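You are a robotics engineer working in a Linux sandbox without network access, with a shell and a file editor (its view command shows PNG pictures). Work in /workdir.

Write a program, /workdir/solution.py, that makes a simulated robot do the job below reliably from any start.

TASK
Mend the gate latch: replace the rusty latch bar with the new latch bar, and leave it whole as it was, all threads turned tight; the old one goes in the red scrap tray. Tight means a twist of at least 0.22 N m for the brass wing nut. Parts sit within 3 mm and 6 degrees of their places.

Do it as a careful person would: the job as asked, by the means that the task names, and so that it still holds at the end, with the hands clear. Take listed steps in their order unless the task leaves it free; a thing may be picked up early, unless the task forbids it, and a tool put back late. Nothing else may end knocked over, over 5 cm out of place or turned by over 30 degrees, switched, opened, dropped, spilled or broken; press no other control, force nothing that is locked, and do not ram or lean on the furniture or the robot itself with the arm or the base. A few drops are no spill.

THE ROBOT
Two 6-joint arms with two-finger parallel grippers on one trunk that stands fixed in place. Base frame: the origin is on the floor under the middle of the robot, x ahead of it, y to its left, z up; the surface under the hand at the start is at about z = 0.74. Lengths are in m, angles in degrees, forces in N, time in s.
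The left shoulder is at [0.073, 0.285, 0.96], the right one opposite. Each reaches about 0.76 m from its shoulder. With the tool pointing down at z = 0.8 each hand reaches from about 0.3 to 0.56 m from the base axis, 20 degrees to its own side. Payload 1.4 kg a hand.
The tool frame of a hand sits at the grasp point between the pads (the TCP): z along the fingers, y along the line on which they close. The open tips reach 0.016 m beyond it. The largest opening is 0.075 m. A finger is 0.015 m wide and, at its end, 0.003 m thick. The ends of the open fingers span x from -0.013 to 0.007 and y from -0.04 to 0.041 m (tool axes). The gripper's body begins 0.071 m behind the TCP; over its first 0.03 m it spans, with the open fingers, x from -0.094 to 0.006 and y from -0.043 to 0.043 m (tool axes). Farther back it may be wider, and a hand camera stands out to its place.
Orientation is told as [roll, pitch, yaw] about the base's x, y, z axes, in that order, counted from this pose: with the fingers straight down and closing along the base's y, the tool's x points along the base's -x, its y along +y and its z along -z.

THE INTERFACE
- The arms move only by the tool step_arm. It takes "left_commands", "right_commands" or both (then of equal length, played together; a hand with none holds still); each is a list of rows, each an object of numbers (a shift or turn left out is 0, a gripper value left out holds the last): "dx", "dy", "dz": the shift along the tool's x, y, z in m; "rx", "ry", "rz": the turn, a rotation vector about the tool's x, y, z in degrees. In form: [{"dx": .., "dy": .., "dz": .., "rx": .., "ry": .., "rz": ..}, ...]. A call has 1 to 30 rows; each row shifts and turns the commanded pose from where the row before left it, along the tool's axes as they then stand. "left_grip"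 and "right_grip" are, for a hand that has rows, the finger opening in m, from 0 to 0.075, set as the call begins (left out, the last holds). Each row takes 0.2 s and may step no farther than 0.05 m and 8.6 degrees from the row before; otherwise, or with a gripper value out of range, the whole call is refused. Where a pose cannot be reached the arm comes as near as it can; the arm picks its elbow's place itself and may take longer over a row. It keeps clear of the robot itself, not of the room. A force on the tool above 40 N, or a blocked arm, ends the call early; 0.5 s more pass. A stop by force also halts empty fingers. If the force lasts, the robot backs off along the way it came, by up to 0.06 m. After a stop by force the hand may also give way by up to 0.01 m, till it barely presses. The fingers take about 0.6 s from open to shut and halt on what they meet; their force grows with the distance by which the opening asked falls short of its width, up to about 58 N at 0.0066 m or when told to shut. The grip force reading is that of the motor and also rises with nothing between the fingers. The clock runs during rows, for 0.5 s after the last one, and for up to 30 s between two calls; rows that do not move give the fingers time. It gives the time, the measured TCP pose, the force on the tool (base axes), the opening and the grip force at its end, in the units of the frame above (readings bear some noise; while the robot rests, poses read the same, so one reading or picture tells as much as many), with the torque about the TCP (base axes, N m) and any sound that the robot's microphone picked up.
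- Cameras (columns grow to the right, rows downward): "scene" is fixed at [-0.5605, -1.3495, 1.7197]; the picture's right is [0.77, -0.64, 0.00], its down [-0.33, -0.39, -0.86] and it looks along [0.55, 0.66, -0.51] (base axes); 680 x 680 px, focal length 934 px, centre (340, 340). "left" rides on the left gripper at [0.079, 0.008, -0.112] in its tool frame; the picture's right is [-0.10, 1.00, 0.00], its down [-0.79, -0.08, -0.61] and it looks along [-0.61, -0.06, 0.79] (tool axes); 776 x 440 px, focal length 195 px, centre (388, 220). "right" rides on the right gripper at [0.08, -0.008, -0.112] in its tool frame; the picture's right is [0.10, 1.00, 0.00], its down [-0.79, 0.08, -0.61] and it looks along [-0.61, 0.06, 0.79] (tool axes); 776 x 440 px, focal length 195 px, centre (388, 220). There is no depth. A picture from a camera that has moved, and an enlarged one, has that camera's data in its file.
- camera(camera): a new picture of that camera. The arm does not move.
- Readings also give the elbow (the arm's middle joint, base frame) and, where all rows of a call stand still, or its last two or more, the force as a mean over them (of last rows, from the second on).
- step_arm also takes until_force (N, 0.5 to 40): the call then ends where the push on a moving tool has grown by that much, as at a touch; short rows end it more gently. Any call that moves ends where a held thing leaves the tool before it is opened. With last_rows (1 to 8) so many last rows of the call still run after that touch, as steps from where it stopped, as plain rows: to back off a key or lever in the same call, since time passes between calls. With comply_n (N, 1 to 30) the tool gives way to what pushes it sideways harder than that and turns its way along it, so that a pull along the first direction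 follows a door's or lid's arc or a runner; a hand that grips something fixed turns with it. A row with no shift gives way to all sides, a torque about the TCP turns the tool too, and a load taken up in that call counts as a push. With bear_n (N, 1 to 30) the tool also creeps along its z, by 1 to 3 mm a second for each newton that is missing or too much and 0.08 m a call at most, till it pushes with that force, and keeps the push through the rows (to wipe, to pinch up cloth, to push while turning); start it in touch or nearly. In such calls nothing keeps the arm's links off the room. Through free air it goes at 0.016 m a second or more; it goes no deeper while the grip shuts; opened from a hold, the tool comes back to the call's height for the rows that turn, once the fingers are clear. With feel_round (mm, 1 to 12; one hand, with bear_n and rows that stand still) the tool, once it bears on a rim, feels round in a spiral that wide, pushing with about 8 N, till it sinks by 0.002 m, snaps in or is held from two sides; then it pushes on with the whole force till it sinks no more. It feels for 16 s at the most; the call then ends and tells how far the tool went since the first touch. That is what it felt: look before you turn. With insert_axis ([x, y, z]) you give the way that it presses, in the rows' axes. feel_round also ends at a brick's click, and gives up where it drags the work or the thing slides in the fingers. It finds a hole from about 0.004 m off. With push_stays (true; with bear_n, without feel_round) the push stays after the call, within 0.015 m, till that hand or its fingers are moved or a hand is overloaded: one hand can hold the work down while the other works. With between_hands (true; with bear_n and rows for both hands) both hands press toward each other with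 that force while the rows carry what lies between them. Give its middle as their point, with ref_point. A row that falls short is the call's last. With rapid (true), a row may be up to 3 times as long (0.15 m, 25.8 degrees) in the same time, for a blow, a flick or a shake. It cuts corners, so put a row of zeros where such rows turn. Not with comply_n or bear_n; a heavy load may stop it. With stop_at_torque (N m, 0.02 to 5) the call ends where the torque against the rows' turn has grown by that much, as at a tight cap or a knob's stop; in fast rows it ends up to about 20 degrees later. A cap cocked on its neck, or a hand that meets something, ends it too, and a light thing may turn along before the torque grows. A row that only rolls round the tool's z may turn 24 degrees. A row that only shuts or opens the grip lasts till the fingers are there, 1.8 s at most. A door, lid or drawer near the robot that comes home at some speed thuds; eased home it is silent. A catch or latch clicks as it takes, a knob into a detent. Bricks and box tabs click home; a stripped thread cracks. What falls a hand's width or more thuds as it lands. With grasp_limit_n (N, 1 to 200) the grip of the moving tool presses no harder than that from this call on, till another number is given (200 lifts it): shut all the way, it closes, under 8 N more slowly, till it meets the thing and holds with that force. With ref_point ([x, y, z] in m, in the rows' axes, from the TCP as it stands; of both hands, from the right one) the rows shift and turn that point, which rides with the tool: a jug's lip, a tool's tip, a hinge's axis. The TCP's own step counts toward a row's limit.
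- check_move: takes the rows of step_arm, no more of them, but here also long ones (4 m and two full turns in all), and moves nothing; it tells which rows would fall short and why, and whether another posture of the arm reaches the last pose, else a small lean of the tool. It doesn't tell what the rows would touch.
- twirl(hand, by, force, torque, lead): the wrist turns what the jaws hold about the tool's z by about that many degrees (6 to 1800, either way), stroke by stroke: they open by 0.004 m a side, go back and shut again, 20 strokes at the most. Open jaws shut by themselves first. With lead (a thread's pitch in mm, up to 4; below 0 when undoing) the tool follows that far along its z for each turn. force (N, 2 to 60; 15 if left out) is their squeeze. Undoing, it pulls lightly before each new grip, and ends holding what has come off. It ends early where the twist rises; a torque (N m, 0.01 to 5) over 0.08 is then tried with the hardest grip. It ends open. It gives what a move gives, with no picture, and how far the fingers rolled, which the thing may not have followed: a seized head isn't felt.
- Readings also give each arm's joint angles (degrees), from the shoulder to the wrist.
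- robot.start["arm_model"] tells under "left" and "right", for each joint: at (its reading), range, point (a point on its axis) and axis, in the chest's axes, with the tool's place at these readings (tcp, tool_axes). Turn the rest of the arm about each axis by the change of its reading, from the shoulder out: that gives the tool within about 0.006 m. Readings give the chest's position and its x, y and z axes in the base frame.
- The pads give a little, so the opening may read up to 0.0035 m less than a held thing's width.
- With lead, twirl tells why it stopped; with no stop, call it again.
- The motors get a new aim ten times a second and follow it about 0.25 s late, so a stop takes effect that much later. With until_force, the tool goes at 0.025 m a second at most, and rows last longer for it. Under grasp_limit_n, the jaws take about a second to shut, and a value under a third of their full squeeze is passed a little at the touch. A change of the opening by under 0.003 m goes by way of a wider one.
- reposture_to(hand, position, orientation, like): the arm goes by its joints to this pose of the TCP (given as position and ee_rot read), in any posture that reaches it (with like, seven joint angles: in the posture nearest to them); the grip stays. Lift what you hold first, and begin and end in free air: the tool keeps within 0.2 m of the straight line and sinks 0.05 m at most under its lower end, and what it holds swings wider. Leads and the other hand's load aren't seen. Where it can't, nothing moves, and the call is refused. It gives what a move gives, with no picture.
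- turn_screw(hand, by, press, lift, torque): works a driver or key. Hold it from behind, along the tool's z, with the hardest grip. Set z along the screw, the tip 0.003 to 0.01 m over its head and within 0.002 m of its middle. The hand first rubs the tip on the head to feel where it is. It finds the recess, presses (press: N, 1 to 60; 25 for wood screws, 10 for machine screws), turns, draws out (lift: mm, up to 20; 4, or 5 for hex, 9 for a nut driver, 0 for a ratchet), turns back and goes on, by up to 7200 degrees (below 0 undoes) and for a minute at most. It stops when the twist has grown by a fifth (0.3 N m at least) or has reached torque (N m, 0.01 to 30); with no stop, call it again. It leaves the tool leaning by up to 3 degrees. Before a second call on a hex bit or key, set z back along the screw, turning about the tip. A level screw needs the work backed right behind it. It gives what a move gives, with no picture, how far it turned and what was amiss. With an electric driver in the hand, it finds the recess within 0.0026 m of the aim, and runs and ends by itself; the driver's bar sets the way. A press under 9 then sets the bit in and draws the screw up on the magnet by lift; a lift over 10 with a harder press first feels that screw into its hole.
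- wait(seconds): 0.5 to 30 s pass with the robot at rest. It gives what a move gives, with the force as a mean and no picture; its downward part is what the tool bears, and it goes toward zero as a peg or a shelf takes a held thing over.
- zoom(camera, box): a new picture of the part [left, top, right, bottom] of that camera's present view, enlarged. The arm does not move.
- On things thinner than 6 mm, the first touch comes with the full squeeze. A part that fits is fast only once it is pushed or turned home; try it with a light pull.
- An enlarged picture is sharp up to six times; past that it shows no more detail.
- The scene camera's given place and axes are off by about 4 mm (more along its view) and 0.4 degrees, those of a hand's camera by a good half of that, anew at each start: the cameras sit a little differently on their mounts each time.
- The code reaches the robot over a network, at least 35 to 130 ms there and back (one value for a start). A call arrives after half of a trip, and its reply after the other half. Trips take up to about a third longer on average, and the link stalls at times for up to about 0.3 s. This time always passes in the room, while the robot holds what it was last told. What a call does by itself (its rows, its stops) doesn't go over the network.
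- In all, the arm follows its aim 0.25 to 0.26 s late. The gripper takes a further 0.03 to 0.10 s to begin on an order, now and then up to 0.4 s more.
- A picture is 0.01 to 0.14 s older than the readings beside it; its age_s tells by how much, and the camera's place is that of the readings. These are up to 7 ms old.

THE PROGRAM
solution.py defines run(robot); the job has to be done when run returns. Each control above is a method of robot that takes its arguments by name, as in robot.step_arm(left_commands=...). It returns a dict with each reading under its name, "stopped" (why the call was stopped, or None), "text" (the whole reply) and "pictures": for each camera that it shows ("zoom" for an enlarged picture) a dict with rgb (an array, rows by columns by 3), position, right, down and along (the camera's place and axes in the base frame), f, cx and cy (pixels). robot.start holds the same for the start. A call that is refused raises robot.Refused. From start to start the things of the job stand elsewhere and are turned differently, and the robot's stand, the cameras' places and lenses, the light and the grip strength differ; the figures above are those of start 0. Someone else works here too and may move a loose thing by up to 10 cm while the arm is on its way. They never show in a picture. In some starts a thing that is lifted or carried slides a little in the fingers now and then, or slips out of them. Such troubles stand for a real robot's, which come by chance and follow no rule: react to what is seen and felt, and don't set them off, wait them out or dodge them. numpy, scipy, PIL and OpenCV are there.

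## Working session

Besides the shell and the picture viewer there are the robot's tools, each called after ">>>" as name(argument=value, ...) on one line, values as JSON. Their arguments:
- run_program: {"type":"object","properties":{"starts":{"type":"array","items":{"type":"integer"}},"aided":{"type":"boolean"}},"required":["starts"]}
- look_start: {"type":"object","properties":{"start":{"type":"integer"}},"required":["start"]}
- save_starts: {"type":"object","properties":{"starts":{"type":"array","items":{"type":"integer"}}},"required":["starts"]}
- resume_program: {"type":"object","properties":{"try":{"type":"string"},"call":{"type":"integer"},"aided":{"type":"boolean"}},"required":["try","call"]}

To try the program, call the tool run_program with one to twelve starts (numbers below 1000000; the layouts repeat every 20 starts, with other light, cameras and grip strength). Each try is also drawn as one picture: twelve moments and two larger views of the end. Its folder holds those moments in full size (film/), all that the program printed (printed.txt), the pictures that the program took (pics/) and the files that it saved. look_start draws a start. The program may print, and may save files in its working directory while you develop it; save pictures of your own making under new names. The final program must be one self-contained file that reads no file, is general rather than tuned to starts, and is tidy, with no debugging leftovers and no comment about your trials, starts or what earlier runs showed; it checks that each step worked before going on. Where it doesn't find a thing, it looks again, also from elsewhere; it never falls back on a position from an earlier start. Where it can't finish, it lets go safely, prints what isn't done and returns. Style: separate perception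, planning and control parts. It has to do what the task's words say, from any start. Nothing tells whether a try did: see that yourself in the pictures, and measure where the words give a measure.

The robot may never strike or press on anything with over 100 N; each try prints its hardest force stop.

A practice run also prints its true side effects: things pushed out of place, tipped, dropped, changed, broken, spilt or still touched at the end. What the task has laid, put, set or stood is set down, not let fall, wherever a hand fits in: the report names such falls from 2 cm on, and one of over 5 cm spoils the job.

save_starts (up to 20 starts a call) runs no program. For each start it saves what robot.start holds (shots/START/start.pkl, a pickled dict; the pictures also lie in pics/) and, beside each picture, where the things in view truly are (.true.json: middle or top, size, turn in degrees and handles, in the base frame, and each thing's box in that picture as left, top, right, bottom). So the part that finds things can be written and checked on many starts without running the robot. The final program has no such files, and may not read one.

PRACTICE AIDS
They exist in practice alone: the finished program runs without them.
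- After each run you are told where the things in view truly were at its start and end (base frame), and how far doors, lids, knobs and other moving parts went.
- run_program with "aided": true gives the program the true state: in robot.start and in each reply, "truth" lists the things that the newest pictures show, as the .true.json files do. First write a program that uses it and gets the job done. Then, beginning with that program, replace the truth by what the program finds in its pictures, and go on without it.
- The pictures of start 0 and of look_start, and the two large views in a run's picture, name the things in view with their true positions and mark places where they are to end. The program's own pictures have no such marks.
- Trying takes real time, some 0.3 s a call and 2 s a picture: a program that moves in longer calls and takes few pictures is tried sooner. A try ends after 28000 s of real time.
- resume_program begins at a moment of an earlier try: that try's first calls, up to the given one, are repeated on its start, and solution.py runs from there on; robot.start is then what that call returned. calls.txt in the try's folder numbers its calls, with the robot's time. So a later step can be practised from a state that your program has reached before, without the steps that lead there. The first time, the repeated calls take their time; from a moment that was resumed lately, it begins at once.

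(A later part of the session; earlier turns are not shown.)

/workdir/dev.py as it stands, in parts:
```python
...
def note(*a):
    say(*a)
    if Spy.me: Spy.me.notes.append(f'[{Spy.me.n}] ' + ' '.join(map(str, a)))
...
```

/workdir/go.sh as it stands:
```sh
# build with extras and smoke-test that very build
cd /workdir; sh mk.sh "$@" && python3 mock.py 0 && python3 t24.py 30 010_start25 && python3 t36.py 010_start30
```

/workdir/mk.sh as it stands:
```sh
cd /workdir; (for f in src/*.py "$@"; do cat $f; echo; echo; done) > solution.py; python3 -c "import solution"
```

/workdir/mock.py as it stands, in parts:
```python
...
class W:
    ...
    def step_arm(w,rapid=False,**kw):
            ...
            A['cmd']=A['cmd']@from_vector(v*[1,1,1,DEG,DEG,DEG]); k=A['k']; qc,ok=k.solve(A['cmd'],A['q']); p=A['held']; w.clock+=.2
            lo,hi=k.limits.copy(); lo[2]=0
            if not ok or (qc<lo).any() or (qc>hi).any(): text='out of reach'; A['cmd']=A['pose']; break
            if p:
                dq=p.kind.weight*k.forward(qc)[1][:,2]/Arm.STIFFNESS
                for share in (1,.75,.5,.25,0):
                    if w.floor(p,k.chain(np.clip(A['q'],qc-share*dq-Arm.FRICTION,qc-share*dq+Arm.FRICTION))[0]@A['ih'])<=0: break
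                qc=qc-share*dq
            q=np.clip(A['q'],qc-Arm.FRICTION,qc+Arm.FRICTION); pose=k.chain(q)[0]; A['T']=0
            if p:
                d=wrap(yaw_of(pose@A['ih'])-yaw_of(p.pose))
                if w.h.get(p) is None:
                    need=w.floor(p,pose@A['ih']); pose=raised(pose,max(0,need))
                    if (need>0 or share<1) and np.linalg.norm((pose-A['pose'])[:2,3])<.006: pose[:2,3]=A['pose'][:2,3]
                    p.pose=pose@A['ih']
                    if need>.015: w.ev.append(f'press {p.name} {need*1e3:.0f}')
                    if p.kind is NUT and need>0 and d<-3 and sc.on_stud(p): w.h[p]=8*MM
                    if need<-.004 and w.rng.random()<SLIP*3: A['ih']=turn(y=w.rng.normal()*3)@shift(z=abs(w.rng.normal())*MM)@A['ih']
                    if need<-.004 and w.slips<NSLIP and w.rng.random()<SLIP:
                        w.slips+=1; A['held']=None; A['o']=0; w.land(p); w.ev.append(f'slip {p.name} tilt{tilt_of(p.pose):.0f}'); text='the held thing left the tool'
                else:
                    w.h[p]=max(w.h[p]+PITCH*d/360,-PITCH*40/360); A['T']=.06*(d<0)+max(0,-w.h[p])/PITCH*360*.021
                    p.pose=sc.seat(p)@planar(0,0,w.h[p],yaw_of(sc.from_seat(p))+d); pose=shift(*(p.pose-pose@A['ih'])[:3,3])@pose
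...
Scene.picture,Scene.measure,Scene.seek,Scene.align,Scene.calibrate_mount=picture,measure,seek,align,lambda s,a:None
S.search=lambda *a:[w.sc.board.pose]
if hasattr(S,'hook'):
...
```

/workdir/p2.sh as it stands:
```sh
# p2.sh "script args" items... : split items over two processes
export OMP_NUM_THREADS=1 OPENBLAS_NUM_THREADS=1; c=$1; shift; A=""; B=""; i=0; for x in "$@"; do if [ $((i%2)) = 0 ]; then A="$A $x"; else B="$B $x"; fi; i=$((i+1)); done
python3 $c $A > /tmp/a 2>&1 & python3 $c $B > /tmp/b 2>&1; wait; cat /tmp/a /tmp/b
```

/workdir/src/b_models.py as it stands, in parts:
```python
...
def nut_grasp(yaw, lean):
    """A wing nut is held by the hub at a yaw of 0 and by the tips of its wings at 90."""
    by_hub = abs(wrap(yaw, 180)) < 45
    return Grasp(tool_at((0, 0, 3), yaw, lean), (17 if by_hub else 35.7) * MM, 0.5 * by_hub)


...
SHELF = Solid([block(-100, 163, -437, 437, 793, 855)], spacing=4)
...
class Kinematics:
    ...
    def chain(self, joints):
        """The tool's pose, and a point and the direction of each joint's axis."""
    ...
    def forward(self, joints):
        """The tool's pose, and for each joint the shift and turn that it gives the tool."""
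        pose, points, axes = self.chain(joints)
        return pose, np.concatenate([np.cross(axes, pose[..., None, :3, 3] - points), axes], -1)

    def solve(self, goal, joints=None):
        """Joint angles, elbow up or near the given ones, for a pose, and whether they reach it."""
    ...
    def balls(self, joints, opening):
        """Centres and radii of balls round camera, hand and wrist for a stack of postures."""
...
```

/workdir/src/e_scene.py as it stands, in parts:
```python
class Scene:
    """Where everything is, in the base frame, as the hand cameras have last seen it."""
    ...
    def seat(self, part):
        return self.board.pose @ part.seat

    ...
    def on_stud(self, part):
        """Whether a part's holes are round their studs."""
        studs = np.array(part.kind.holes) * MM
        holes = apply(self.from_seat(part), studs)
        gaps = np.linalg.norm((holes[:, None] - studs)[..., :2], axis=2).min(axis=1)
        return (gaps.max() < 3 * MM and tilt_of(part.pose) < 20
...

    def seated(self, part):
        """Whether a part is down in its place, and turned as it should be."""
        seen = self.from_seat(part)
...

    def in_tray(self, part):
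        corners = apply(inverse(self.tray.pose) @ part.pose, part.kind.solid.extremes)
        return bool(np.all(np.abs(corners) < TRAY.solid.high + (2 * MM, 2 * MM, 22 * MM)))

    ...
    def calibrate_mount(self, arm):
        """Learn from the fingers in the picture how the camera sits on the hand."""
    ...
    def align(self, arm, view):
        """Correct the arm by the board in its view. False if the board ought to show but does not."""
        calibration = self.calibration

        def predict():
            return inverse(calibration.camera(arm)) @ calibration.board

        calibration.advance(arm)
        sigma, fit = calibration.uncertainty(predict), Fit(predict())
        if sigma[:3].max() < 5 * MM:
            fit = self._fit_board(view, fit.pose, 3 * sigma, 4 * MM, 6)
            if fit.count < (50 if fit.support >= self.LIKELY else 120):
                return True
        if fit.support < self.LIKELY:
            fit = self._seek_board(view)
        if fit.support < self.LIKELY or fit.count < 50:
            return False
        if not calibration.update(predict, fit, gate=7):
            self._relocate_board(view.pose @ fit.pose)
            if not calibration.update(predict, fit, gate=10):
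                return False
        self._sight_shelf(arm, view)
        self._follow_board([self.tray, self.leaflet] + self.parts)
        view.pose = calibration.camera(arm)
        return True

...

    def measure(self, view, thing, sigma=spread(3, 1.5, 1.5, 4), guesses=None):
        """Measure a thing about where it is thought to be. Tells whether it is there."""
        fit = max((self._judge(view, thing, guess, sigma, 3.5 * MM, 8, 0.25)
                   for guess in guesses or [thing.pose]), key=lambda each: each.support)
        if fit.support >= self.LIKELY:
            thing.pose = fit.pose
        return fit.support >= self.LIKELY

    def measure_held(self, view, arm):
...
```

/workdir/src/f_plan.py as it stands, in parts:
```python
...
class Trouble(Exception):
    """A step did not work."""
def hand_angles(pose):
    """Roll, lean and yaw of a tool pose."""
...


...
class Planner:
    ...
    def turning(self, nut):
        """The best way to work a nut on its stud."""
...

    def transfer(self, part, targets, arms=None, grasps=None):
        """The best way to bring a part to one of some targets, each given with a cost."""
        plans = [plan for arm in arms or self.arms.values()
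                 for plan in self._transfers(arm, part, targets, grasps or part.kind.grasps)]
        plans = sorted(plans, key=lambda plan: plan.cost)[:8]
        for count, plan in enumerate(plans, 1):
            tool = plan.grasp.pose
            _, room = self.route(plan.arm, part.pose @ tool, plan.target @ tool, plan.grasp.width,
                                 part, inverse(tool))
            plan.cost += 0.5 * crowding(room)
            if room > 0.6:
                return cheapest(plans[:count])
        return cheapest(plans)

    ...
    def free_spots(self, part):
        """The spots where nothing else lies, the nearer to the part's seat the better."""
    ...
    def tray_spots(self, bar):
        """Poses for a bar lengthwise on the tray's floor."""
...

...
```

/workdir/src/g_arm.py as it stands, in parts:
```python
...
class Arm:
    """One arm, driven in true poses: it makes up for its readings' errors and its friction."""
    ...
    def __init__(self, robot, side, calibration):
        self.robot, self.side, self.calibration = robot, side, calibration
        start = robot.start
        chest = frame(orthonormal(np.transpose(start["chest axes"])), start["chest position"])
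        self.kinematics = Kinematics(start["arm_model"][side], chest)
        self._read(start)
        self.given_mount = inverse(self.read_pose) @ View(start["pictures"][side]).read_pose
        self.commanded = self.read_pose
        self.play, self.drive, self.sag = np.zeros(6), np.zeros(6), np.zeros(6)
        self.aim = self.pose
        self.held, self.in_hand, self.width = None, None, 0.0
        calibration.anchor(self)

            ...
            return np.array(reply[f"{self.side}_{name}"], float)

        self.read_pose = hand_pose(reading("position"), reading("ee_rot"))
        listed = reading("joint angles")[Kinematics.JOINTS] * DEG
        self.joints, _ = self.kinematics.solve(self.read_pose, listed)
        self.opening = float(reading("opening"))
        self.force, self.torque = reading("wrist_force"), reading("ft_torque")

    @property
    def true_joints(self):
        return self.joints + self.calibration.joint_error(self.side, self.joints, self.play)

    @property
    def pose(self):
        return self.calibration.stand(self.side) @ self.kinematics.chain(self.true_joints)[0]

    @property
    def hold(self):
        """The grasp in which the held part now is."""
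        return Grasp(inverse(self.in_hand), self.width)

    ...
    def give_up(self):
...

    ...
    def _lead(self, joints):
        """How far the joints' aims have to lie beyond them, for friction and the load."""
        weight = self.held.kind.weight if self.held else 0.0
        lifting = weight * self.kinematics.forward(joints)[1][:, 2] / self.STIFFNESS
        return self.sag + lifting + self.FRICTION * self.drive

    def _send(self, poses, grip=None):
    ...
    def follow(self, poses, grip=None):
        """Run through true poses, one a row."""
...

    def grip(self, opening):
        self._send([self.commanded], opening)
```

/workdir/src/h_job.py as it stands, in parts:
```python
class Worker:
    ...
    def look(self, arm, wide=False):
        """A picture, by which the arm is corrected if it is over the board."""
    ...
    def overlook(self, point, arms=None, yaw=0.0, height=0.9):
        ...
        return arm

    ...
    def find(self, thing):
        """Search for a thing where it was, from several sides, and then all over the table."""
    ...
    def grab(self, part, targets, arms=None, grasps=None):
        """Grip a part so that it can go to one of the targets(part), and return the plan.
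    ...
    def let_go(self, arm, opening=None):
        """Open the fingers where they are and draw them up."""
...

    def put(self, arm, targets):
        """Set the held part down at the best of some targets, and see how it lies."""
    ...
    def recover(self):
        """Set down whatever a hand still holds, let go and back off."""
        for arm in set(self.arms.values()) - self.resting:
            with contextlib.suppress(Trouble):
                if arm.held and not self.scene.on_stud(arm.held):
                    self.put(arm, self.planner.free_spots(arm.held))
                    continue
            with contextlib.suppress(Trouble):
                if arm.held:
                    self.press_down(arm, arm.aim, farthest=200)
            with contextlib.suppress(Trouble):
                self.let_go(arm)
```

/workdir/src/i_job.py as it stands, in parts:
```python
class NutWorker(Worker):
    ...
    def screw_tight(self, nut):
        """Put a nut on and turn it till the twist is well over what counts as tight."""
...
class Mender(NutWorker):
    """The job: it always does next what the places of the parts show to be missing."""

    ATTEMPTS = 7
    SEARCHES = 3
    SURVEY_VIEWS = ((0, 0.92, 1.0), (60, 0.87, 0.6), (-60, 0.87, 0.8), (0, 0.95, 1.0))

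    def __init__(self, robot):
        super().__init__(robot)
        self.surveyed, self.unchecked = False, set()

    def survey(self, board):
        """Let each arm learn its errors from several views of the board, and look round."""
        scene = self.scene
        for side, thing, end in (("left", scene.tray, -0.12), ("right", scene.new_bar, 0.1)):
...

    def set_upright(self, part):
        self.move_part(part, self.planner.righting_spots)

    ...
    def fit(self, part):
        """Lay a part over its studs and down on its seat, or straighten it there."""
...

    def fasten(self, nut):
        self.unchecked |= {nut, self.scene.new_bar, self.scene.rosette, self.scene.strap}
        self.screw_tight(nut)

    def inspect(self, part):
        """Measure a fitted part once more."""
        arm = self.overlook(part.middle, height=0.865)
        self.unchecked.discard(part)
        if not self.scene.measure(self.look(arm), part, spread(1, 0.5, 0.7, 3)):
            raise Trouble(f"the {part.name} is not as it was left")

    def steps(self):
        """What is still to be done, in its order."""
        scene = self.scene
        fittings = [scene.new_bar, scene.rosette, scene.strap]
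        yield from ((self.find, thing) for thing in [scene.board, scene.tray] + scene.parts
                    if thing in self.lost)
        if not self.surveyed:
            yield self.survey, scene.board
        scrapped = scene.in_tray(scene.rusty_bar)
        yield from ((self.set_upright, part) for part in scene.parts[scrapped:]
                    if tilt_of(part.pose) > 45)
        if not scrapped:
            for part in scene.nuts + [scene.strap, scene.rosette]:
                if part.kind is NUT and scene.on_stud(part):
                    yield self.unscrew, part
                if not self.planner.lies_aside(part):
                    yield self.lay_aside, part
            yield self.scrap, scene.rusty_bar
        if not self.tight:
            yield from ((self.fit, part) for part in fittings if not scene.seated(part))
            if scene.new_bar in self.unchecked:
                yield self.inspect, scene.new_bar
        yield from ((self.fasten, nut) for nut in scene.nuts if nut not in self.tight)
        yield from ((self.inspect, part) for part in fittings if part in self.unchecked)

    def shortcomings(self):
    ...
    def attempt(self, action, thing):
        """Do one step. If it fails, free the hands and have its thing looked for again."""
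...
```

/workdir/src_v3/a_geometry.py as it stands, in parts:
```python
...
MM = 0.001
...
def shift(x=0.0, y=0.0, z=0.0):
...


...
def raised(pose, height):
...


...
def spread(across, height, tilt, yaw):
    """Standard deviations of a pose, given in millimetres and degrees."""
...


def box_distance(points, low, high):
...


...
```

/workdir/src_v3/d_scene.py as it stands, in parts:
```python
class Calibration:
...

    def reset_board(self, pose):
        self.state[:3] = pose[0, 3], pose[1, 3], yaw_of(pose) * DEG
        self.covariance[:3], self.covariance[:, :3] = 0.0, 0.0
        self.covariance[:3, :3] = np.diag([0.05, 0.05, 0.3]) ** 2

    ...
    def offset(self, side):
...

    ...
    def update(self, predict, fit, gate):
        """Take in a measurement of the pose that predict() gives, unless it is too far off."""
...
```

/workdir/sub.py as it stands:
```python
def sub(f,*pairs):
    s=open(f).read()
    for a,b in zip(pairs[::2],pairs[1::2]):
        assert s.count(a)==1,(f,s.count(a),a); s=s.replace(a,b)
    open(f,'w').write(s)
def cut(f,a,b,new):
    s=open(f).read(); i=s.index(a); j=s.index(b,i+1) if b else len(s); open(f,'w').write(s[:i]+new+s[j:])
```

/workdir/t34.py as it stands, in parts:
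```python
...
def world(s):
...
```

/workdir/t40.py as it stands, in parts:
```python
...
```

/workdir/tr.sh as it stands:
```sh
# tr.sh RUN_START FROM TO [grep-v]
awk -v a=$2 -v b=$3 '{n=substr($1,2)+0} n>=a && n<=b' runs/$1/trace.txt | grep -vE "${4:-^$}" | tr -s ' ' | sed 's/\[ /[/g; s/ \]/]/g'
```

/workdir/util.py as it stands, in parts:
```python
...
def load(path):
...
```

View /workdir/pics/m.png

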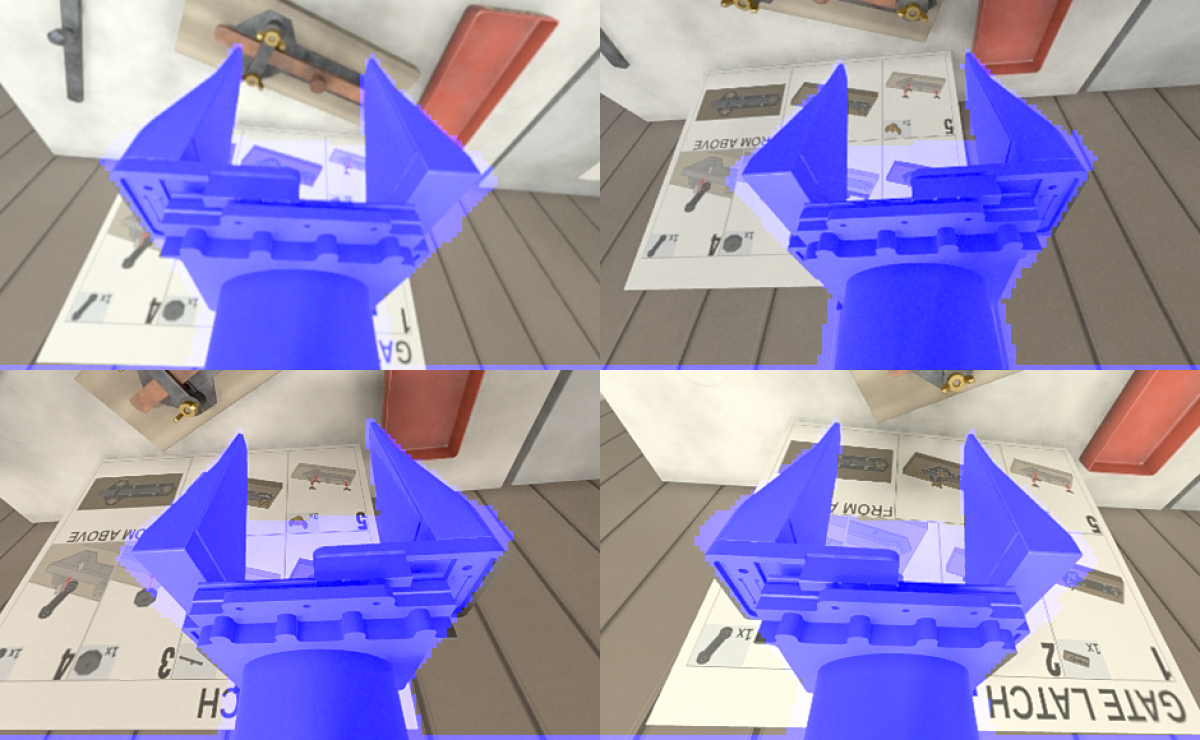

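```bash
cd /workdir && sh p2.sh t40.py $(cd runs; ls -d 012* 010*) | sed 's/\[\[.*//'
```

```text
010_start22 n1 [0 2 1] n1 [ 1 -6 -1] n2 [ 3  2 -1] 
010_start25 n1 [0 6 0] n2 [1 4 0] n3 [1 4 0] 
010_start28 n1 [11 -8 -4] n2 [ 0  0 -2] n3 [-3  1  0] 
010_start30 n1 [0 8 0] n2 [ 3 -8  0] n3 [4 7 0] 
010_start34 n1 [-2 20  2] n2 [ 2  4 -1] n3 [ 2  4 -1] 
010_start36 n1 [ 5 -3 -5] n2 [0 7 0] n3 [1 6 0] 
012_start40 n1 [ 9 -8 -1] n2 [6 1 0] n3 [5 1 1] n4 [1 1 0] 
012_start44 n1 [ 3 -2 -3] n2 [ 2  3 -1] n3 [ 3  5 -1] 
012_start49 n1 [-4  1  0] n2 [-3 -1  0] n3 [2 4 0] 
012_start51 n1 [4 5 2] n2 [ 6 -3  1] n3 [ 2 -1  1] 
012_start53 n1 [ 2 10  1] n2 [4 3 0] n3 [ 1 -1  1] 
012_start57 n1 [ 6 10  2] n2 [ 6 -2  0] n3 [ 3  2 -1] n4 [-2  0  0] 
010_start23 n1 [-2  9  2] n2 [5 4 1] n3 [3 6 0] 
010_start27 n1 [ 8 -2 -1] n2 [ 6  2 -1] n3 [ 6  3 -1] n4 [2 2 1] 
010_start29 n1 [-4  1  0] n2 [-1  3  0] n3 [-1  3  0] n4 [0 3 0] n5 [-4 -1  0] 
010_start32 n1 [-6 14  3] 
010_start35 n1 [0 9 0] n2 [2 5 0] n3 [1 4 0] 
010_start39 n1 [ 4  2 -2] n2 [ 2  2 -1] n3 [ 3  5 -1] 
012_start41 n1 [ 4  4 -1] n2 [ 2  4 -1] n3 [3 5 0] 
012_start45 n1 [0 6 0] n2 [1 4 0] n3 [1 0 0] 
012_start50 n1 [0 5 0] n1 [1 3 0] n2 [1 4 0] 
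012_start52 n1 [-5 16  3] n2 [ 1 -3  1] n3 [0 9 1] 
012_start56 n1 [ 1 -7 -5] n2 [-2 -1 -2] n3 [ 3  3 -1] 
012_start58 n1 [2 9 1] n2 [-2 -2  0] n3 [-3 -1  0] 
```

```bash
cd /workdir && python3 - <<'EOF'
from sub import *
sub('src/e_scene.py','''    def measure(self, view, thing, sigma=spread(3, 1.5, 1.5, 4), guesses=None):''','''    def measure(self, view, thing, sigma=spread(3, 1.5, 1.5, 4), guesses=None, least=LIKELY):''',
'''        if fit.support >= self.LIKELY:
            thing.pose = fit.pose
        return fit.support >= self.LIKELY
''','''        if fit.support >= least:
            thing.pose = fit.pose
        return fit.support >= least
''',
'''    def in_tray(self, part):''','''    def nuts_on(self, part):
        """The nuts that are on the studs which go through a part."""
        nuts = self.nuts[1:] if part is self.strap else self.nuts[:1]
        return [nut for nut in nuts if self.on_stud(nut)]

    def in_tray(self, part):''')
cut('src/i_job.py','    def fasten(self, nut):','    def steps(self):','''    def fasten(self, nut):
        self.screw_tight(nut)
        if self.tight == set(self.scene.nuts):
            self.unchecked = {self.scene.new_bar, self.scene.rosette, self.scene.strap}

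    def inspect(self, part):
        """Measure a fitted part again, from more sides if it does not seem to be in its place."""
        scene, seen = self.scene, False
        self.unchecked.discard(part)
        for yaw in (0, 50, -50):
            view = self.look(self.overlook(part.middle, yaw=yaw, height=0.865))
            seen |= scene.measure(view, part, spread(1.5, 0.4, 0.5, 3), least=0.6)
            if seen and scene.seated(part):
                return
        if not seen:
            raise Trouble(f"the {part.name} is not as it was left")

''')
sub('src/i_job.py','''        if not self.tight:
            yield from ((self.fit, part) for part in fittings if not scene.seated(part))
            if scene.new_bar in self.unchecked:
                yield self.inspect, scene.new_bar
        yield from ((self.fasten, nut) for nut in scene.nuts if nut not in self.tight)
        yield from ((self.inspect, part) for part in fittings if part in self.unchecked)
''','''        for part in fittings:
            if not scene.seated(part):
                yield from ((self.unscrew, nut) for nut in scene.nuts_on(part))
                yield self.fit, part
        yield from ((self.inspect, part) for part in fittings if part in self.unchecked)
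        yield from ((self.fasten, nut) for nut in scene.nuts if nut not in self.tight)
''')
sub('src/h_job.py','''                if arm.held and not self.scene.on_stud(arm.held):
                    self.put(arm, self.planner.free_spots(arm.held))
                    continue
''','''                if arm.held and not self.scene.on_stud(arm.held):
                    spots = self.planner.free_spots(arm.held)
                    if arm.held is self.scene.rusty_bar:
                        spots += self.planner.tray_spots(arm.held)
                    self.put(arm, spots)
                    continue
''')
EOF
sh mk.sh; cat > t42.py <<'EOF'
# tight layouts under the calibrations of real runs: smallest guard gap of the chosen turning plan
from t34 import *
import glob
for s,k in (eval(a) for a in sys.argv[1:]):
  out=[]
  for f in sorted(glob.glob('/tmp/wv/*.pkl')):
    if 'start32' in f: continue
    m=world(s); sc=m.scene; pl=m.planner; sc.calibration.state[3:]=pickle.load(open(f,'rb'))[1][3:]
    nut=sc.nuts[k]; p=pl.turning(nut)
    if not p: out.append('None'); continue
    poses=np.array([raised(sc.seat(nut)@nut_grasp(y,p.lean).pose,h) for y in np.linspace(p.low,p.high,9) for h in(0,.012)])
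    q,_=p.arm.solve(poses); c,r=p.arm.kinematics.balls(q-sc.calibration.offset(p.arm.side),pl.ROUND_THE_WINGS)
    out.append(f"{p.arm.side[0]}{p.lean}c{p.cost:.0f}g{(box_distance(c,*pl.GUARDED_SHELF)-r).min()*1e3:.0f}")
  print(s,k,*out)
EOF
sh p2.sh t42.py 10,1 12,0 5,1 9,1; grep -h "turning" runs/010_start30/trace.txt | head -3; python3 t37.py 010_start30
```

```text
10 1 r24c21g28 r24c18g31 r24c16g32 None r24c14g34 r24c14g32 r24c16g32 r24c16g32 r24c19g30 None r32c17g31 None r24c18g30 r32c19g30 r24c18g31 r24c17g31 r24c16g32 r24c16g32 r24c16g32 r32c16g32 None r32c18g31 r24c21g28
5 1 r8c3g42 r8c3g45 r8c3g47 r16c3g41 r8c3g49 r8c3g47 r8c3g46 r8c3g47 r8c3g45 r16c3g41 r8c3g46 r8c3g41 r8c3g46 r8c3g43 r8c3g46 r8c3g46 r8c3g46 r8c3g48 r8c3g45 r8c3g46 r16c3g39 r8c3g45 r8c3g43
12 0 r24c15g31 r24c7g35 r24c7g37 l24c10g34 r24c7g41 r24c7g39 r24c7g37 r24c7g37 r24c9g34 l24c10g34 r24c9g34 l24c13g32 r24c8g35 r32c13g32 r24c7g35 r24c7g36 r24c7g37 r24c7g37 r24c8g35 r24c7g37 l24c17g31 r24c8g35 l16c10g39
9 1 r8c3g51 r8c3g53 r8c3g55 r8c3g40 r8c2g36 r8c3g56 r8c3g55 r0c1g37 r8c3g53 r8c3g44 r0c2g40 r8c3g50 r8c3g54 r8c3g52 r8c3g54 r8c3g54 r8c3g55 r0c2g38 r8c3g54 r8c3g55 r8c3g43 r0c2g36 r8c3g51
[25 45s]   turning right 0 180 51 239 c0.1
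[114 195s]   turning right 24 90 71 167 c6.8
010_start30 [(31.5, 110, 0), (35.7, 118, 17), (37.9, 117, 17), (38.3, 21, 18), (38.3, 115, 17), (38.9, 119, 17)]
```

```bash
cd /workdir && python3 - <<'EOF'
from sub import *
sub('src/g_arm.py','''        self.aim = self.pose
        self.held, self.in_hand''','''        self.aim, self.thrust = self.pose, 0.0
        self.held, self.in_hand''',
'''        """How far the joints' aims have to lie beyond them, for friction and the load."""
        weight = self.held.kind.weight if self.held else 0.0
        lifting = weight * self.kinematics.forward(joints)[1][:, 2] / self.STIFFNESS
        return self.sag + lifting + self.FRICTION * self.drive
''','''        """How far the joints' aims have to lie beyond them, for friction, thrust and load."""
        force = self.thrust, 0.0, self.held.kind.weight if self.held else 0.0
        bending = self.kinematics.forward(joints)[1][:, :3] @ force / self.STIFFNESS
        return self.sag + bending + self.FRICTION * self.drive
''',
'''    def grip(self, opening):''','''    def shove(self, distance, most=20):
        """Push what the hand grips ahead, no harder than it takes and with so many N at most."""
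        start, moved = self.pose, 0.0
        try:
            while moved < distance and self.thrust < most:
                self.follow([shift(moved + 3 * MM) @ start])
                before, moved = moved, self.pose[0, 3] - start[0, 3]
                self.thrust += float(moved < before + 1.5 * MM)
        finally:
            self.thrust = 0.0
        self.follow([shift(moved) @ start])

    def grip(self, opening):''')
sub('src/i_job.py','''    def set_upright(self, part):''','''    def make_room(self, board):
        """Slide the board by the bar's knob a little way from the robot, and find it again."""
        bar, ahead = self.scene.rusty_bar, shift(self.SLIDE)
        arm = self.grab(bar, lambda _: [(ahead @ bar.pose, 0.0)]).arm
        arm.give_up()
        self.room_made = True
        arm.shove(self.SLIDE)
        self.let_go(arm)
        self.lost |= {board, bar}

    def set_upright(self, part):''',
'''    SEARCHES = 3
''','''    SEARCHES = 3
    SLIDE = 20 * MM
''',
'''        self.surveyed, self.unchecked = False, set()
''','''        self.surveyed, self.room_made, self.unchecked = False, False, set()
''')
EOF
cat > exp3.py <<'EOF'
def go(m):
    sc = m.scene
    for a in m.arms.values(): sc.calibrate_mount(a)
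    m.find(sc.board); m.survey(sc.board); m.lost.clear()
    note([round(m.planner.turning(n).cost, 1) if m.planner.turning(n) else None for n in sc.nuts])
    m.attempt(m.make_room, sc.board)
    for t in (sc.board, sc.rusty_bar): m.attempt(m.find, t)
    note([round(m.planner.turning(n).cost, 1) if m.planner.turning(n) else None for n in sc.nuts])
EOF
sh go.sh dev.py exp3.py; python3 - <<'EOF'
from t34 import *
for s in (10,12):
    m=world(s); b=m.scene.rusty_bar; p=m.planner.transfer(b,[(shift(.02)@b.pose,0.)]); print(p and (p.arm.side,hand_angles(b.pose@p.grasp.pose),p.cost))
EOF
```

```text
['<module>', 'mend', 'attempt', 'find', 'find_board', 'sight_leaflet', 'fit_solid', 'fit_from', '__init__'] AttributeError("'V' object has no attribute 'shows'")
0 FAIL 1s p1 cpu0 (1,) [] {}
010_start25 [-0.1 -2.2 -0.3] 1 1 1 2 1 1 2 S1 2 2 2 1 2 1 2 1
      [-0.3  0.4 -0.1 -0.2  0.1  2.2] [-0.2  0.2  0.2 -1.2 -0.8 -0.5]
010_start30 13 0.98 [-2.1  5.4  0. ] old [ 6.8  6.6 -9.7]
('right', array([  0.,  -0., -21.]), np.float64(0.05218934911242606))
('right', array([ 0., -0., 12.]), np.float64(0.08402871822612386))
```

```bash
cd /workdir && python3 - <<'EOF'
from sub import *
sub('mock.py','''S.search=lambda''','''def sight(sc,v): sc.leaflet.pose=w.sc.leaflet.pose; return 2
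Scene.sight_leaflet=sight
S.search=lambda''')
EOF
sh go.sh dev.py exp3.py
```

```text
['<module>', 'mend', 'attempt', 'inspect'] TypeError("measure() got an unexpected keyword argument 'least'")
0 FAIL 643s p112 cpu8 (0.85, 8) [] {}
010_start25 [-0.1 -2.2 -0.3] 1 1 1 2 1 1 2 S1 2 2 2 1 2 1 2 1
      [-0.3  0.4 -0.1 -0.2  0.1  2.2] [-0.2  0.2  0.2 -1.2 -0.8 -0.5]
010_start30 13 0.98 [-2.1  5.4  0. ] old [ 6.8  6.6 -9.7]
```

>>> run_program(starts=[10,52], aided=true)

```text
start 10: the program ran to its end; ended at 89 s after 55 calls; force stops 0; side effects: none; picture: runs/013_start10/film.png
truly, at the start (base frame, m): latch board middle [0.241, -0.116, 0.772], turned -111.0 degrees; new latch bar middle [0.315, -0.42, 0.758], turned -37.0 degrees; iron rosette middle [0.287, 0.001, 0.789], turned -111.0 degrees; guide strap middle [0.221, -0.167, 0.79], turned -21.0 degrees; brass wing nut middle [0.287, 0.001, 0.803], turned -111.0 degrees; brass wing nut middle [0.189, -0.154, 0.805], turned -111.0 degrees; brass wing nut middle [0.252, -0.179, 0.805], turned -111.0 degrees; rusty latch bar middle [0.245, -0.106, 0.795], turned -111.0 degrees; red scrap tray top [0.29, 0.215, 0.744], turned -90.0 degrees; gate latch leaflet middle [0.467, -0.081, 0.888], turned -85.0 degrees; red scrap tray middle [0.29, 0.215, 0.755], turned -90.0 degrees
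truly, at the end (base frame, m): latch board middle [0.265, -0.116, 0.772], turned -114.0 degrees; new latch bar middle [0.315, -0.42, 0.758], turned -37.0 degrees; iron rosette middle [0.315, -0.002, 0.789], turned -114.0 degrees; guide strap middle [0.242, -0.166, 0.79], turned -24.0 degrees; brass wing nut middle [0.315, -0.002, 0.803], turned -114.0 degrees; brass wing nut middle [0.211, -0.153, 0.805], turned -114.0 degrees; brass wing nut middle [0.274, -0.18, 0.805], turned -114.0 degrees; rusty latch bar middle [0.269, -0.107, 0.795], turned -114.0 degrees; red scrap tray top [0.29, 0.215, 0.744], turned -90.0 degrees; gate latch leaflet middle [0.467, -0.081, 0.888], turned -85.0 degrees; red scrap tray middle [0.29, 0.215, 0.755], turned -90.0 degrees; beeswax candle middle [0.185, 0.656, 0.783], turned -90.0 degrees
[26] [np.float64(0.1), np.float64(13.8), np.float64(0.0)] [55] [np.float64(0.0), np.float64(2.7), np.float64(0.0)]
calls 55 pics 18 clock 88.8 cpu 37

start 52: the program ran to its end; ended at 93 s after 54 calls; force stops 0; side effects: none; picture: runs/013_start52/film.png
truly, at the start (base frame, m): latch board middle [0.251, -0.141, 0.772], turned -63.0 degrees; new latch bar middle [0.255, -0.462, 0.758], turned -64.0 degrees; iron rosette middle [0.195, -0.029, 0.789], turned -63.0 degrees; guide strap middle [0.276, -0.19, 0.79], turned 27.0 degrees; brass wing nut middle [0.195, -0.029, 0.803], turned -63.0 degrees; brass wing nut middle [0.245, -0.205, 0.805], turned -63.0 degrees; brass wing nut middle [0.306, -0.175, 0.805], turned -63.0 degrees; rusty latch bar middle [0.247, -0.132, 0.795], turned -63.0 degrees; red scrap tray top [0.29, 0.115, 0.744], turned -90.0 degrees; red scrap tray middle [0.29, 0.115, 0.755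], turned -90.0 degrees; gate latch leaflet middle [0.466, -0.181, 0.888], turned -92.0 degrees; beeswax candle middle [0.185, 0.364, 0.783], turned -90.0 degrees; beeswax candle middle [0.185, 0.412, 0.783], turned -90.0 degrees
truly, at the end (base frame, m): latch board middle [0.278, -0.14, 0.772], turned -65.0 degrees; new latch bar middle [0.255, -0.462, 0.758], turned -64.0 degrees; iron rosette middle [0.226, -0.027, 0.789], turned -65.0 degrees; guide strap middle [0.301, -0.19, 0.79], turned 25.0 degrees; brass wing nut middle [0.226, -0.027, 0.803], turned -65.0 degrees; brass wing nut middle [0.27, -0.205, 0.805], turned -65.0 degrees; brass wing nut middle [0.332, -0.176, 0.805], turned -65.0 degrees; rusty latch bar middle [0.275, -0.131, 0.795], turned -65.0 degrees; red scrap tray top [0.29, 0.115, 0.744], turned -90.0 degrees; beeswax candle middle [0.185, 0.364, 0.783], turned -90.0 degrees; gate latch leaflet middle [0.466, -0.18, 0.888], turned -92.0 degrees; red scrap tray middle [0.29, 0.115, 0.755], turned -90.0 degrees; brass candle cup middle [-0.09, 0.365, 0.757], turned -90.0 degrees; brass candle cup middle [-0.09, 0.435, 0.757], turned -90.0 degrees; candlestick leaflet middle [0.379, 0.705, 0.873], turned -90.0 degrees; brass candle cup middle [-0.09, 0.505, 0.757], turned -90.0 degrees
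[26] [np.float64(15.1), np.float64(0.0), np.float64(0.0)] [54] [np.float64(2.0), np.float64(0.0), np.float64(0.0)]
calls 54 pics 18 clock 92.7 cpu 41
```

```bash
cd /workdir && sh tr.sh 013_start10 31 55 "^x" | cut -c1-150; ls runs/013_start10/film | tail -4; python3 - <<'EOF'
from PIL import Image
import glob
im=Image.open('runs/013_start10/film.png'); print(im.size); w,h=im.size; im.crop((0,int(h*.52),w,h)).save('pics/m.png')
EOF
```

```text
[31 62s] align right True ['0.93/245/True'] [242.2 -116.9 740. 0. -111.1] err[1.2 -0.9 0.] yaw-0.1 tilt0
[31 62s] measure rusty bar True [(0.95, 145)] [0. 0. -0.2 0.1 0.1] err[1. -1.6 0.2] yaw-0.0 tilt0
[32 63s] arm r 1 at [247.6 -93.2 804.6 -0.3 0.1 -21.] off [-2.3 -0.1 -1.1 -0.3 0.4 0.1] o37.0 F [-0.1 0. -1.8] T0.00
[33 64s] arm r 1 at [251.3 -92.1 806.1 0.5 -0.3 -21.1] off [1.3 1. 0.4 0.3 -0.3 -0.1] o37.0 F [-0.3 0. 0.3] T-0.06
[34 65s] arm r 1 at [250.1 -93.4 805.4 0.2 -0.2 -20.8] off [0.1 -0.3 -0.3 0.1 -0.1 0.2] o37.0 F [-1.9 -2. 0.] T-0.03
[35 66s] arm r 1 at [250.1 -93.2 805.3 0.3 -0.2 -20.9] off [0.2 -0.1 -0.4 0.2 -0.2 0.2] o21.5 F [-0.4 -0.1 0.9] T-0.03
[36 66s] arm r 1 at [250.8 -93.4 805.3 0. 0.1 -20.9] off [-2.4 -0.1 -0. -0.1 0.3 -0.1] o21.5 F [-5.1 -1.3 2.] T-0.06
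[37 67s] arm r 1 at [251.3 -93.4 805.2 -0.2 0.2 -20.8] off [-2.5 -0.2 -0.1 -0.3 0.5 0.] o21.5 F [-6.2 -2. 1.2] T-0.12
[38 68s] arm r 1 at [251.8 -93.5 805.2 -0.2 0.2 -20.9] off [-2.5 -0.3 -0.1 -0.3 0.5 -0.] o21.5 F [-6.3 -0.4 1.] T-0.09
[39 69s] arm r 1 at [252.1 -93.4 805.1 -0.2 0.1 -20.9] off [-2.7 -0.2 -0.2 -0.3 0.4 -0.1] o21.5 F [-5.1 -1.4 0.6] T-0.07
[40 70s] arm r 1 at [252.3 -93.4 805.1 -0.2 0.2 -20.9] off [-2.8 -0.2 -0.2 -0.3 0.5 -0.1] o21.5 F [-8. -1.8 0.2] T-0.08
[41 70s] arm r 1 at [252.7 -93.6 805.1 -0.3 0.3 -20.9] off [-2.6 -0.3 -0.2 -0.3 0.7 -0.1] o21.5 F [-9.1 -1.9 -0.2] T-0.08
[42 71s] arm r 1 at [253. -93.3 805.2 -0.2 0.2 -21.] off [-2.7 -0.1 -0.1 -0.3 0.6 -0.1] o21.5 F [-6.7 0.8 0.6] T-0.02
[43 72s] arm r 1 at [253.3 -93.3 805.1 -0.2 0.2 -21.1] off [-2.8 -0.1 -0.2 -0.3 0.6 -0.2] o21.5 F [-9.3 1.2 0.8] T-0.06
[44 73s] arm r 1 at [254.4 -93.4 805. -0.1 0.1 -21.1] off [-1.9 -0.2 -0.3 -0.2 0.4 -0.2] o21.5 F [-10.8 -0.5 -0.3] T-0.11
[45 74s] arm r 1 at [257.7 -93.5 805.1 0.3 -0.1 -21.5] off [0.4 -0.3 -0.2 0.1 0.1 -0.6] o21.5 F [-11. -0.8 -1.2] T-0.14
[46 74s] arm r 1 at [267. -93.2 805.2 0.6 -1. -21.9] off [6.3 -0. -0.1 0. -0.9 -1.] o21.5 F [-10.1 -1.3 0.1] T-0.09
[47 75s] arm r 1 at [278.4 -93.9 805.3 0.7 -1.2 -22.5] off [8.4 -0.7 0. 0.1 -1.1 -1.6] o21.5 F [-6. -0.5 -0.4] T-0.16
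[48 76s] arm r 1 at [275.7 -94.1 805.8 -0.5 0.3 -21.8] off [-2.7 -0.9 0.4 -0.6 0.7 -0.9] o21.5 F [-2.3 -1.7 -0.1] T-0.16
[48 76s] -- let_go right
[49 77s] arm r 1 at [275.3 -94.1 805.7 -0.7 0.3 -21.8] off [-0.4 0. -0.1 -0.2 0. -0.] o21.5 F [-1.8 -3.9 1.1] T0.04
[50 78s] arm r 1 at [275.9 -93.6 805.5 -0.5 0.1 -21.8] off [0.3 0.5 -0.3 -0. -0.1 -0.] o33.3 F [0.2 -0.5 0.9] T0.04
[51 80s] arm r 4 at [274.8 -94.1 837.9 -0.7 0.3 -21.8] off [-0.9 0. 0.1 -0.1 0. -0.] o33.3 F [0.3 0.6 -2.] T0.02
[51 80s] == find latch board
[52 82s] arm r 6 at [282. -150.1 955.4 0. -0.4 0.2] off [2. -0.1 0.4 0. -0.4 0.2] o74.9 F [0.9 0.8 -1.] T-0.02
[53 82s] align right True ['0.96/338/True'] [266.5 -116.4 740. 0. -113.5] err[1.5 -0.4 0.] yaw0.5 tilt0
[53 82s] seek leaflet 0.96 [(0.96, 209), (0.96, 209), (0.89, 214)] [469.1 -75.6 738.8 0.2 -84.4] err[-15.2 3.6 -0.7] yaw0.6 tilt0
[53 82s] == find rusty bar
[54 89s] arm r 5 at [272.2 -108.8 899.9 -0.2 0. 0.1] off [1.6 -1.5 -0.1 -0.2 0. 0.1] o74.9 F [-0.2 -0.6 0.9] T0.02
[55 89s] align right True ['1.00/300/True'] [266.4 -116.8 740. 0. -113.4] err[1.4 -0.8 0.] yaw0.6 tilt0
[55 89s] seek rusty bar 0.95 [(0.95, 145), (0.95, 145), (0.95, 145)] [0.3 0.1 0. 0.1 0.3] err[1.8 -1.1 0.6] yaw0.8 tilt0
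[55 89s] turning right 0 180 49 237 c0.0
[55 89s] turning right 0 180 49 237 c0.0
[55 89s] turning right 8 90 65 161 c2.7
[55 89s] turning right 8 90 65 161 c2.7
[55 89s] turning right 0 180 25 213 c0.0
[55 89s] turning right 0 180 25 213 c0.0
[55 89s] [np.float64(0.0), np.float64(2.7), np.float64(0.0)]
08_70s.png
09_75s.png
10_89s.png
11_89s.png
(1280, 1000)
```

View /workdir/pics/m.png

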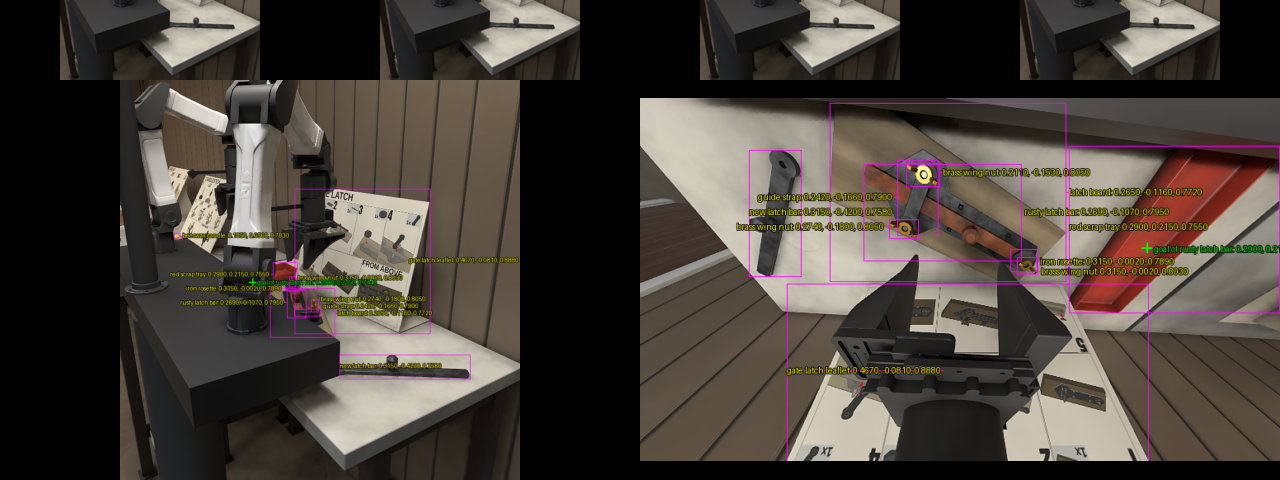

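```bash
cd /workdir && python3 - <<'EOF'
from sub import *
sub('src/g_arm.py','''                self.thrust += float(moved < before + 1.5 * MM)
''','''                self.thrust += np.clip(1 - (moved - before) / (2.5 * MM), -2, 1)
''','''            while moved < distance and self.thrust < most:
                self.follow''','''            while moved < distance and self.thrust < most:
                self.follow''')
sub('src/d_scene.py','''    def reset_board(self, pose):''','''    @property
    def board_is_rough(self):
        return self.covariance[0, 0] > 0.04 ** 2

    def reset_board(self, pose):''')
sub('src/e_scene.py','''        if not calibration.update(predict, fit, gate=7):''','''        if calibration.board_is_rough or not calibration.update(predict, fit, gate=7):''')
sub('src/f_plan.py','''    def transfer(self, part, targets''','''    def cramped(self, nut):
        """Whether a nut is too near the robot's own shelf to be turned well."""
        if self.scene.seat(nut)[0, 3] > SHELF.high[0] + 0.06:
            return False
        plan = self.turning(nut)
        return not plan or plan.cost > 6

    def transfer(self, part, targets''')
sub('src/i_job.py','SLIDE = 20 * MM','SLIDE = 18 * MM','''        if not scrapped:
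            for part in''','''        if not scrapped:
            if not self.room_made and any(map(self.planner.cramped, scene.nuts)):
                yield self.make_room, scene.board
            for part in''')
sub('mock.py','guesses=None):','guesses=None,least=0):',
'''            q=np.clip(A['q'],qc-Arm.FRICTION,qc+Arm.FRICTION); pose=k.chain(q)[0]; A['T']=0
            if p:
''','''            q=np.clip(A['q'],qc-Arm.FRICTION,qc+Arm.FRICTION); pose=k.chain(q)[0]; A['T']=0
            if p is sc.rusty_bar and any(h is not None for h in w.h.values()):
                step=shift(max(0,pose[0,3]-A['pose'][0,3]-.025)); pose=step@A['pose']; q,_=k.solve(pose,q)
                for t in [sc.board]+[t for t in sc.parts if t is not sc.new_bar]: t.pose=step@t.pose
                if step[0,3] and 'slid' not in w.ev: w.ev.append('slid')
            elif p:
''')
EOF
sh mk.sh; sh par.sh mock.py | cut -c1-200; sh par.sh t16.py | cut -c1-260
```

```text
0 OK 1126s p174 cpu13 (0.85, 8) [] {}
1 OK 1127s p174 cpu13 (0.8, 5) [] {}
2 OK 1122s p174 cpu11 (0.85, 1095) [] {}
3 OK 1255s p200 cpu14 (0.85, 649) [] {}
4 OK 1130s p174 cpu14 (1,) [] {}
5 OK 1231s p200 cpu16 (0.72, 580) [] {}
6 OK 1130s p174 cpu12 (1,) [] {}
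7 OK 1130s p174 cpu12 (0.88, 967) [] {}
8 OK 1123s p174 cpu14 (0.55, 4) [] {}
9 OK 1352s p228 cpu15 (0.48, 627) [] {}
10 OK 1265s p204 cpu16 (0.52, 702) ['slid'] {}
11 OK 1125s p174 cpu13 (1,) [] {}
12 OK 1271s p205 cpu13 (0.8, 706) ['slid'] {}
13 OK 1128s p174 cpu13 (0.81, 680) [] {}
14 OK 1144s p174 cpu14 (0.24, 3) [] {}
15 OK 1131s p174 cpu15 (0.65, 847) [] {}
16 OK 1238s p201 cpu14 (0.62, 564) [] {}
17 OK 1113s p174 cpu12 (0.7, 519) [] {}
18 OK 1120s p174 cpu11 (0.96, 15) [] {}
19 OK 1136s p174 cpu12 (0.5, 4) [] {}
0|r0 /180 c0.0>[-140.  -48.]c0.6 |r0 /180 c0.0>[-10. -48.]c0.6 |r0 /180 c0.0>[-75. -48.]c0.8 |str r-0 y-6>-6 c0.2|ros r-8 y-29>16 c0.5|rus r-0 y24>-60 c0.5|new r-0 y78>-66 c1.4 3s
1|r0 /180 c0.0>[-75. -48.]c0.1 |r0 /180 c0.0>[-10. -48.]c0.6 |r0 /180 c0.0>[-10.  48.]c0.6 |str r-0 y-22>-22 c0.2|ros r-0 y45>0 c0.2|rus l-8 y-7>-75 c1.1|new r-0 y77>-37 c1.0 4s
2|r0 /180 c0.0>[-140.  -48.]c0.6 |r0 /180 c0.0>[-10. -48.]c0.6 |r-16 /180 c0.9>[-75.  48.]c1.1 |str r-8 y3>3 c0.3|ros r-8 y-19>-19 c0.4|rus r-0 y33>-60 c0.5|new r-0 y69>-12 c0.4 3s
3|l-8 /90 c3.2>[-140.  -48.]c0.7 |r0 /180 c0.5>[-10. -48.]c0.6 |r-8 /180 c0.2>[-75. -48.]c0.9 |str r-0 y-12>-12 c0.2|ros l-16 y-34>10 c1.7|rus l-0 y3>-75 c0.4|new r-8 y88>-27 c1.2* 5s
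4|r0 /180 c0.1>[-140.   48.]c0.6 |r0 /180 c0.0>[-10. -48.]c0.6 |r0 /180 c0.0>[-10.  48.]c0.7 |str r-0 y8>8 c0.2|ros r-8 y-15>-15 c0.3|rus l-0 y-7>75 c0.9|new r-0 y74>-7 c0.9* 5s
5|r0 /180 c0.0>[-75. -48.]c0.1 |r8 /90 c2.8>[-10. -48.]c0.7 |r0 /180 c0.0>[-10.  48.]c0.7 |str r-8 y-26>64 c1.9|ros r-0 y41>-4 c0.2|rus r-0 y19>-45 c4.3 r0.7|new r-0 y80>-41 c0.5* 4s
6|r0 /180 c0.0>[-140.  -48.]c0.6 |r0 /180 c0.0>[-10. -48.]c0.6 |r0 /180 c0.0>[-10.  48.]c0.6 |str r-0 y2>2 c0.2|ros r-8 y-20>-20 c0.3|rus l-0 y17>-75 c0.9|new r-0 y-48>2 c0.6 4s
7|r0 /180 c0.0>[-140.  -48.]c0.6 |r0 /180 c0.0>[-10. -48.]c0.6 |r0 /180 c0.0>[-10.  48.]c0.7 |str r-0 y-20>-20 c0.2|ros r-0 y47>2 c0.3|rus l-24 y-5>-75 c2.4|new r-0 y70>-20 c0.8 4s
8|r0 /180 c0.0>[-140.   48.]c0.6 |r0 /180 c0.0>[-10. -48.]c0.8 |r0 /180 c0.0>[-10.  48.]c0.6 |str r-0 y0>0 c0.2|ros r-8 y-22>-22 c0.4|rus r-0 y-15>75 c0.4|new r-0 y-85>15 c0.5* 5s
9|r0 /90 c2.5>[-140.   48.]c0.1 |r8 /90 c2.7>[-75.  48.]c0.4 |r0 /180 c0.0>[-10.  48.]c0.6 |str r-0 y8>8 c0.2|ros r16 y-15>30 c1.4|rus l-0 y-7>75 c4.0|new r-0 y-108>23 c1.3* 4s
10|r0 /180 c0.1>[-140.  -48.]c0.1 |r24 /90 c17.4>[-75. -48.]c1.5 |r0 /180 c0.0>[-10.  48.]c0.6 |str r-0 y-21>69 c1.0|ros l16 y1>1 c2.4|rus l-0 y-6>-75 c3.7|new r-0 y53>-21 c0.7 5s
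11|r0 /180 c0.1>[-140.   48.]c0.6 |r0 /180 c0.0>[-10. -48.]c0.6 |r0 /180 c0.0>[-10.  48.]c0.7 |str r-8 y29>29 c0.4|ros r-0 y-38>7 c0.2|rus l-0 y14>75 c0.9|new r-0 y61>14 c0.8 4s
12|r24 /90 c7.3>[-140.   48.]c0.9 |r0 /180 c0.0>[-10.  48.]c0.7 |r0 /180 c0.1>[-75.  48.]c0.8 |str r-8 y27>27 c0.4|ros r16 y5>50 c3.4|rus l-0 y12>75 c4.0|new r-0 y26>27 c0.6 3s
13|r0 /180 c0.0>[-140.  -48.]c0.6 |r0 /180 c0.0>[-10. -48.]c0.6 |r-8 /180 c0.2>[-10.  48.]c0.7 |str r-0 y-2>-2 c0.2|ros r-8 y-25>20 c0.4|rus l-24 y-17>75 c2.4|new r-0 y75>-17 c0.9 4s
14|r0 /180 c0.1>[-140.  -48.]c0.6 |r0 /180 c0.0>[-10. -48.]c0.6 |r-16 /180 c0.6>[-75. -48.]c1.1 |str r-8 y-2>-2 c0.3|ros l16 y66>66 c1.8|rus r-0 y28>-60 c1.1|new r-8 y48>-32 c0.7* 5s
15|r0 /180 c0.0>[-140.  -48.]c0.2 |r0 /180 c1.5>[-75. -48.]c0.8 |r0 /180 c0.0>[-10.  48.]c0.8 |str r-0 y-18>72 c0.7|ros r8 y50>4 c0.6|rus r-0 y27>-45 c4.4 r0.7|new r-0 y65>-18 c0.3 3s
16|r8 /90 c2.7>[-140.   48.]c0.2 |r0 /180 c0.0>[-10.  48.]c0.7 |r0 /180 c0.0>[-75.  48.]c0.8 |str r-0 y16>16 c0.2|ros r8 y-7>38 c0.8|rus l-0 y1>75 c4.0|new r-0 y68>1 c0.9 3s
17|r0 /180 c0.0>[-140.  -48.]c0.6 |r0 /180 c0.0>[-10. -48.]c0.6 |r0 /180 c0.0>[-10.  48.]c0.7 |str r-0 y8>8 c0.2|ros r-8 y-15>-15 c0.3|rus r-16 y-7>75 c2.2 r0.7|new r-0 y98>-7 c0.6 4s
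18|r0 /180 c0.0>[-140.  -48.]c0.6 |r0 /180 c0.0>[-10. -48.]c0.6 |r0 /180 c0.0>[-10.  48.]c0.7 |str r-0 y-5>-5 c0.2|ros r-8 y-28>17 c0.3|rus r-0 y25>-60 c0.5|new r-0 y63>-20 c0.3 3s
19|r-8 /180 c0.2>[-140.   48.]c0.8 |r0 /180 c0.0>[-10. -48.]c0.7 |r-16 /180 c0.7>[-10.  48.]c1.0 |str r-8 y11>11 c0.4|ros r-0 y-56>-11 c0.3|rus l-0 y-4>75 c0.9|new r-0 y64>-4 c0.8 5s
```

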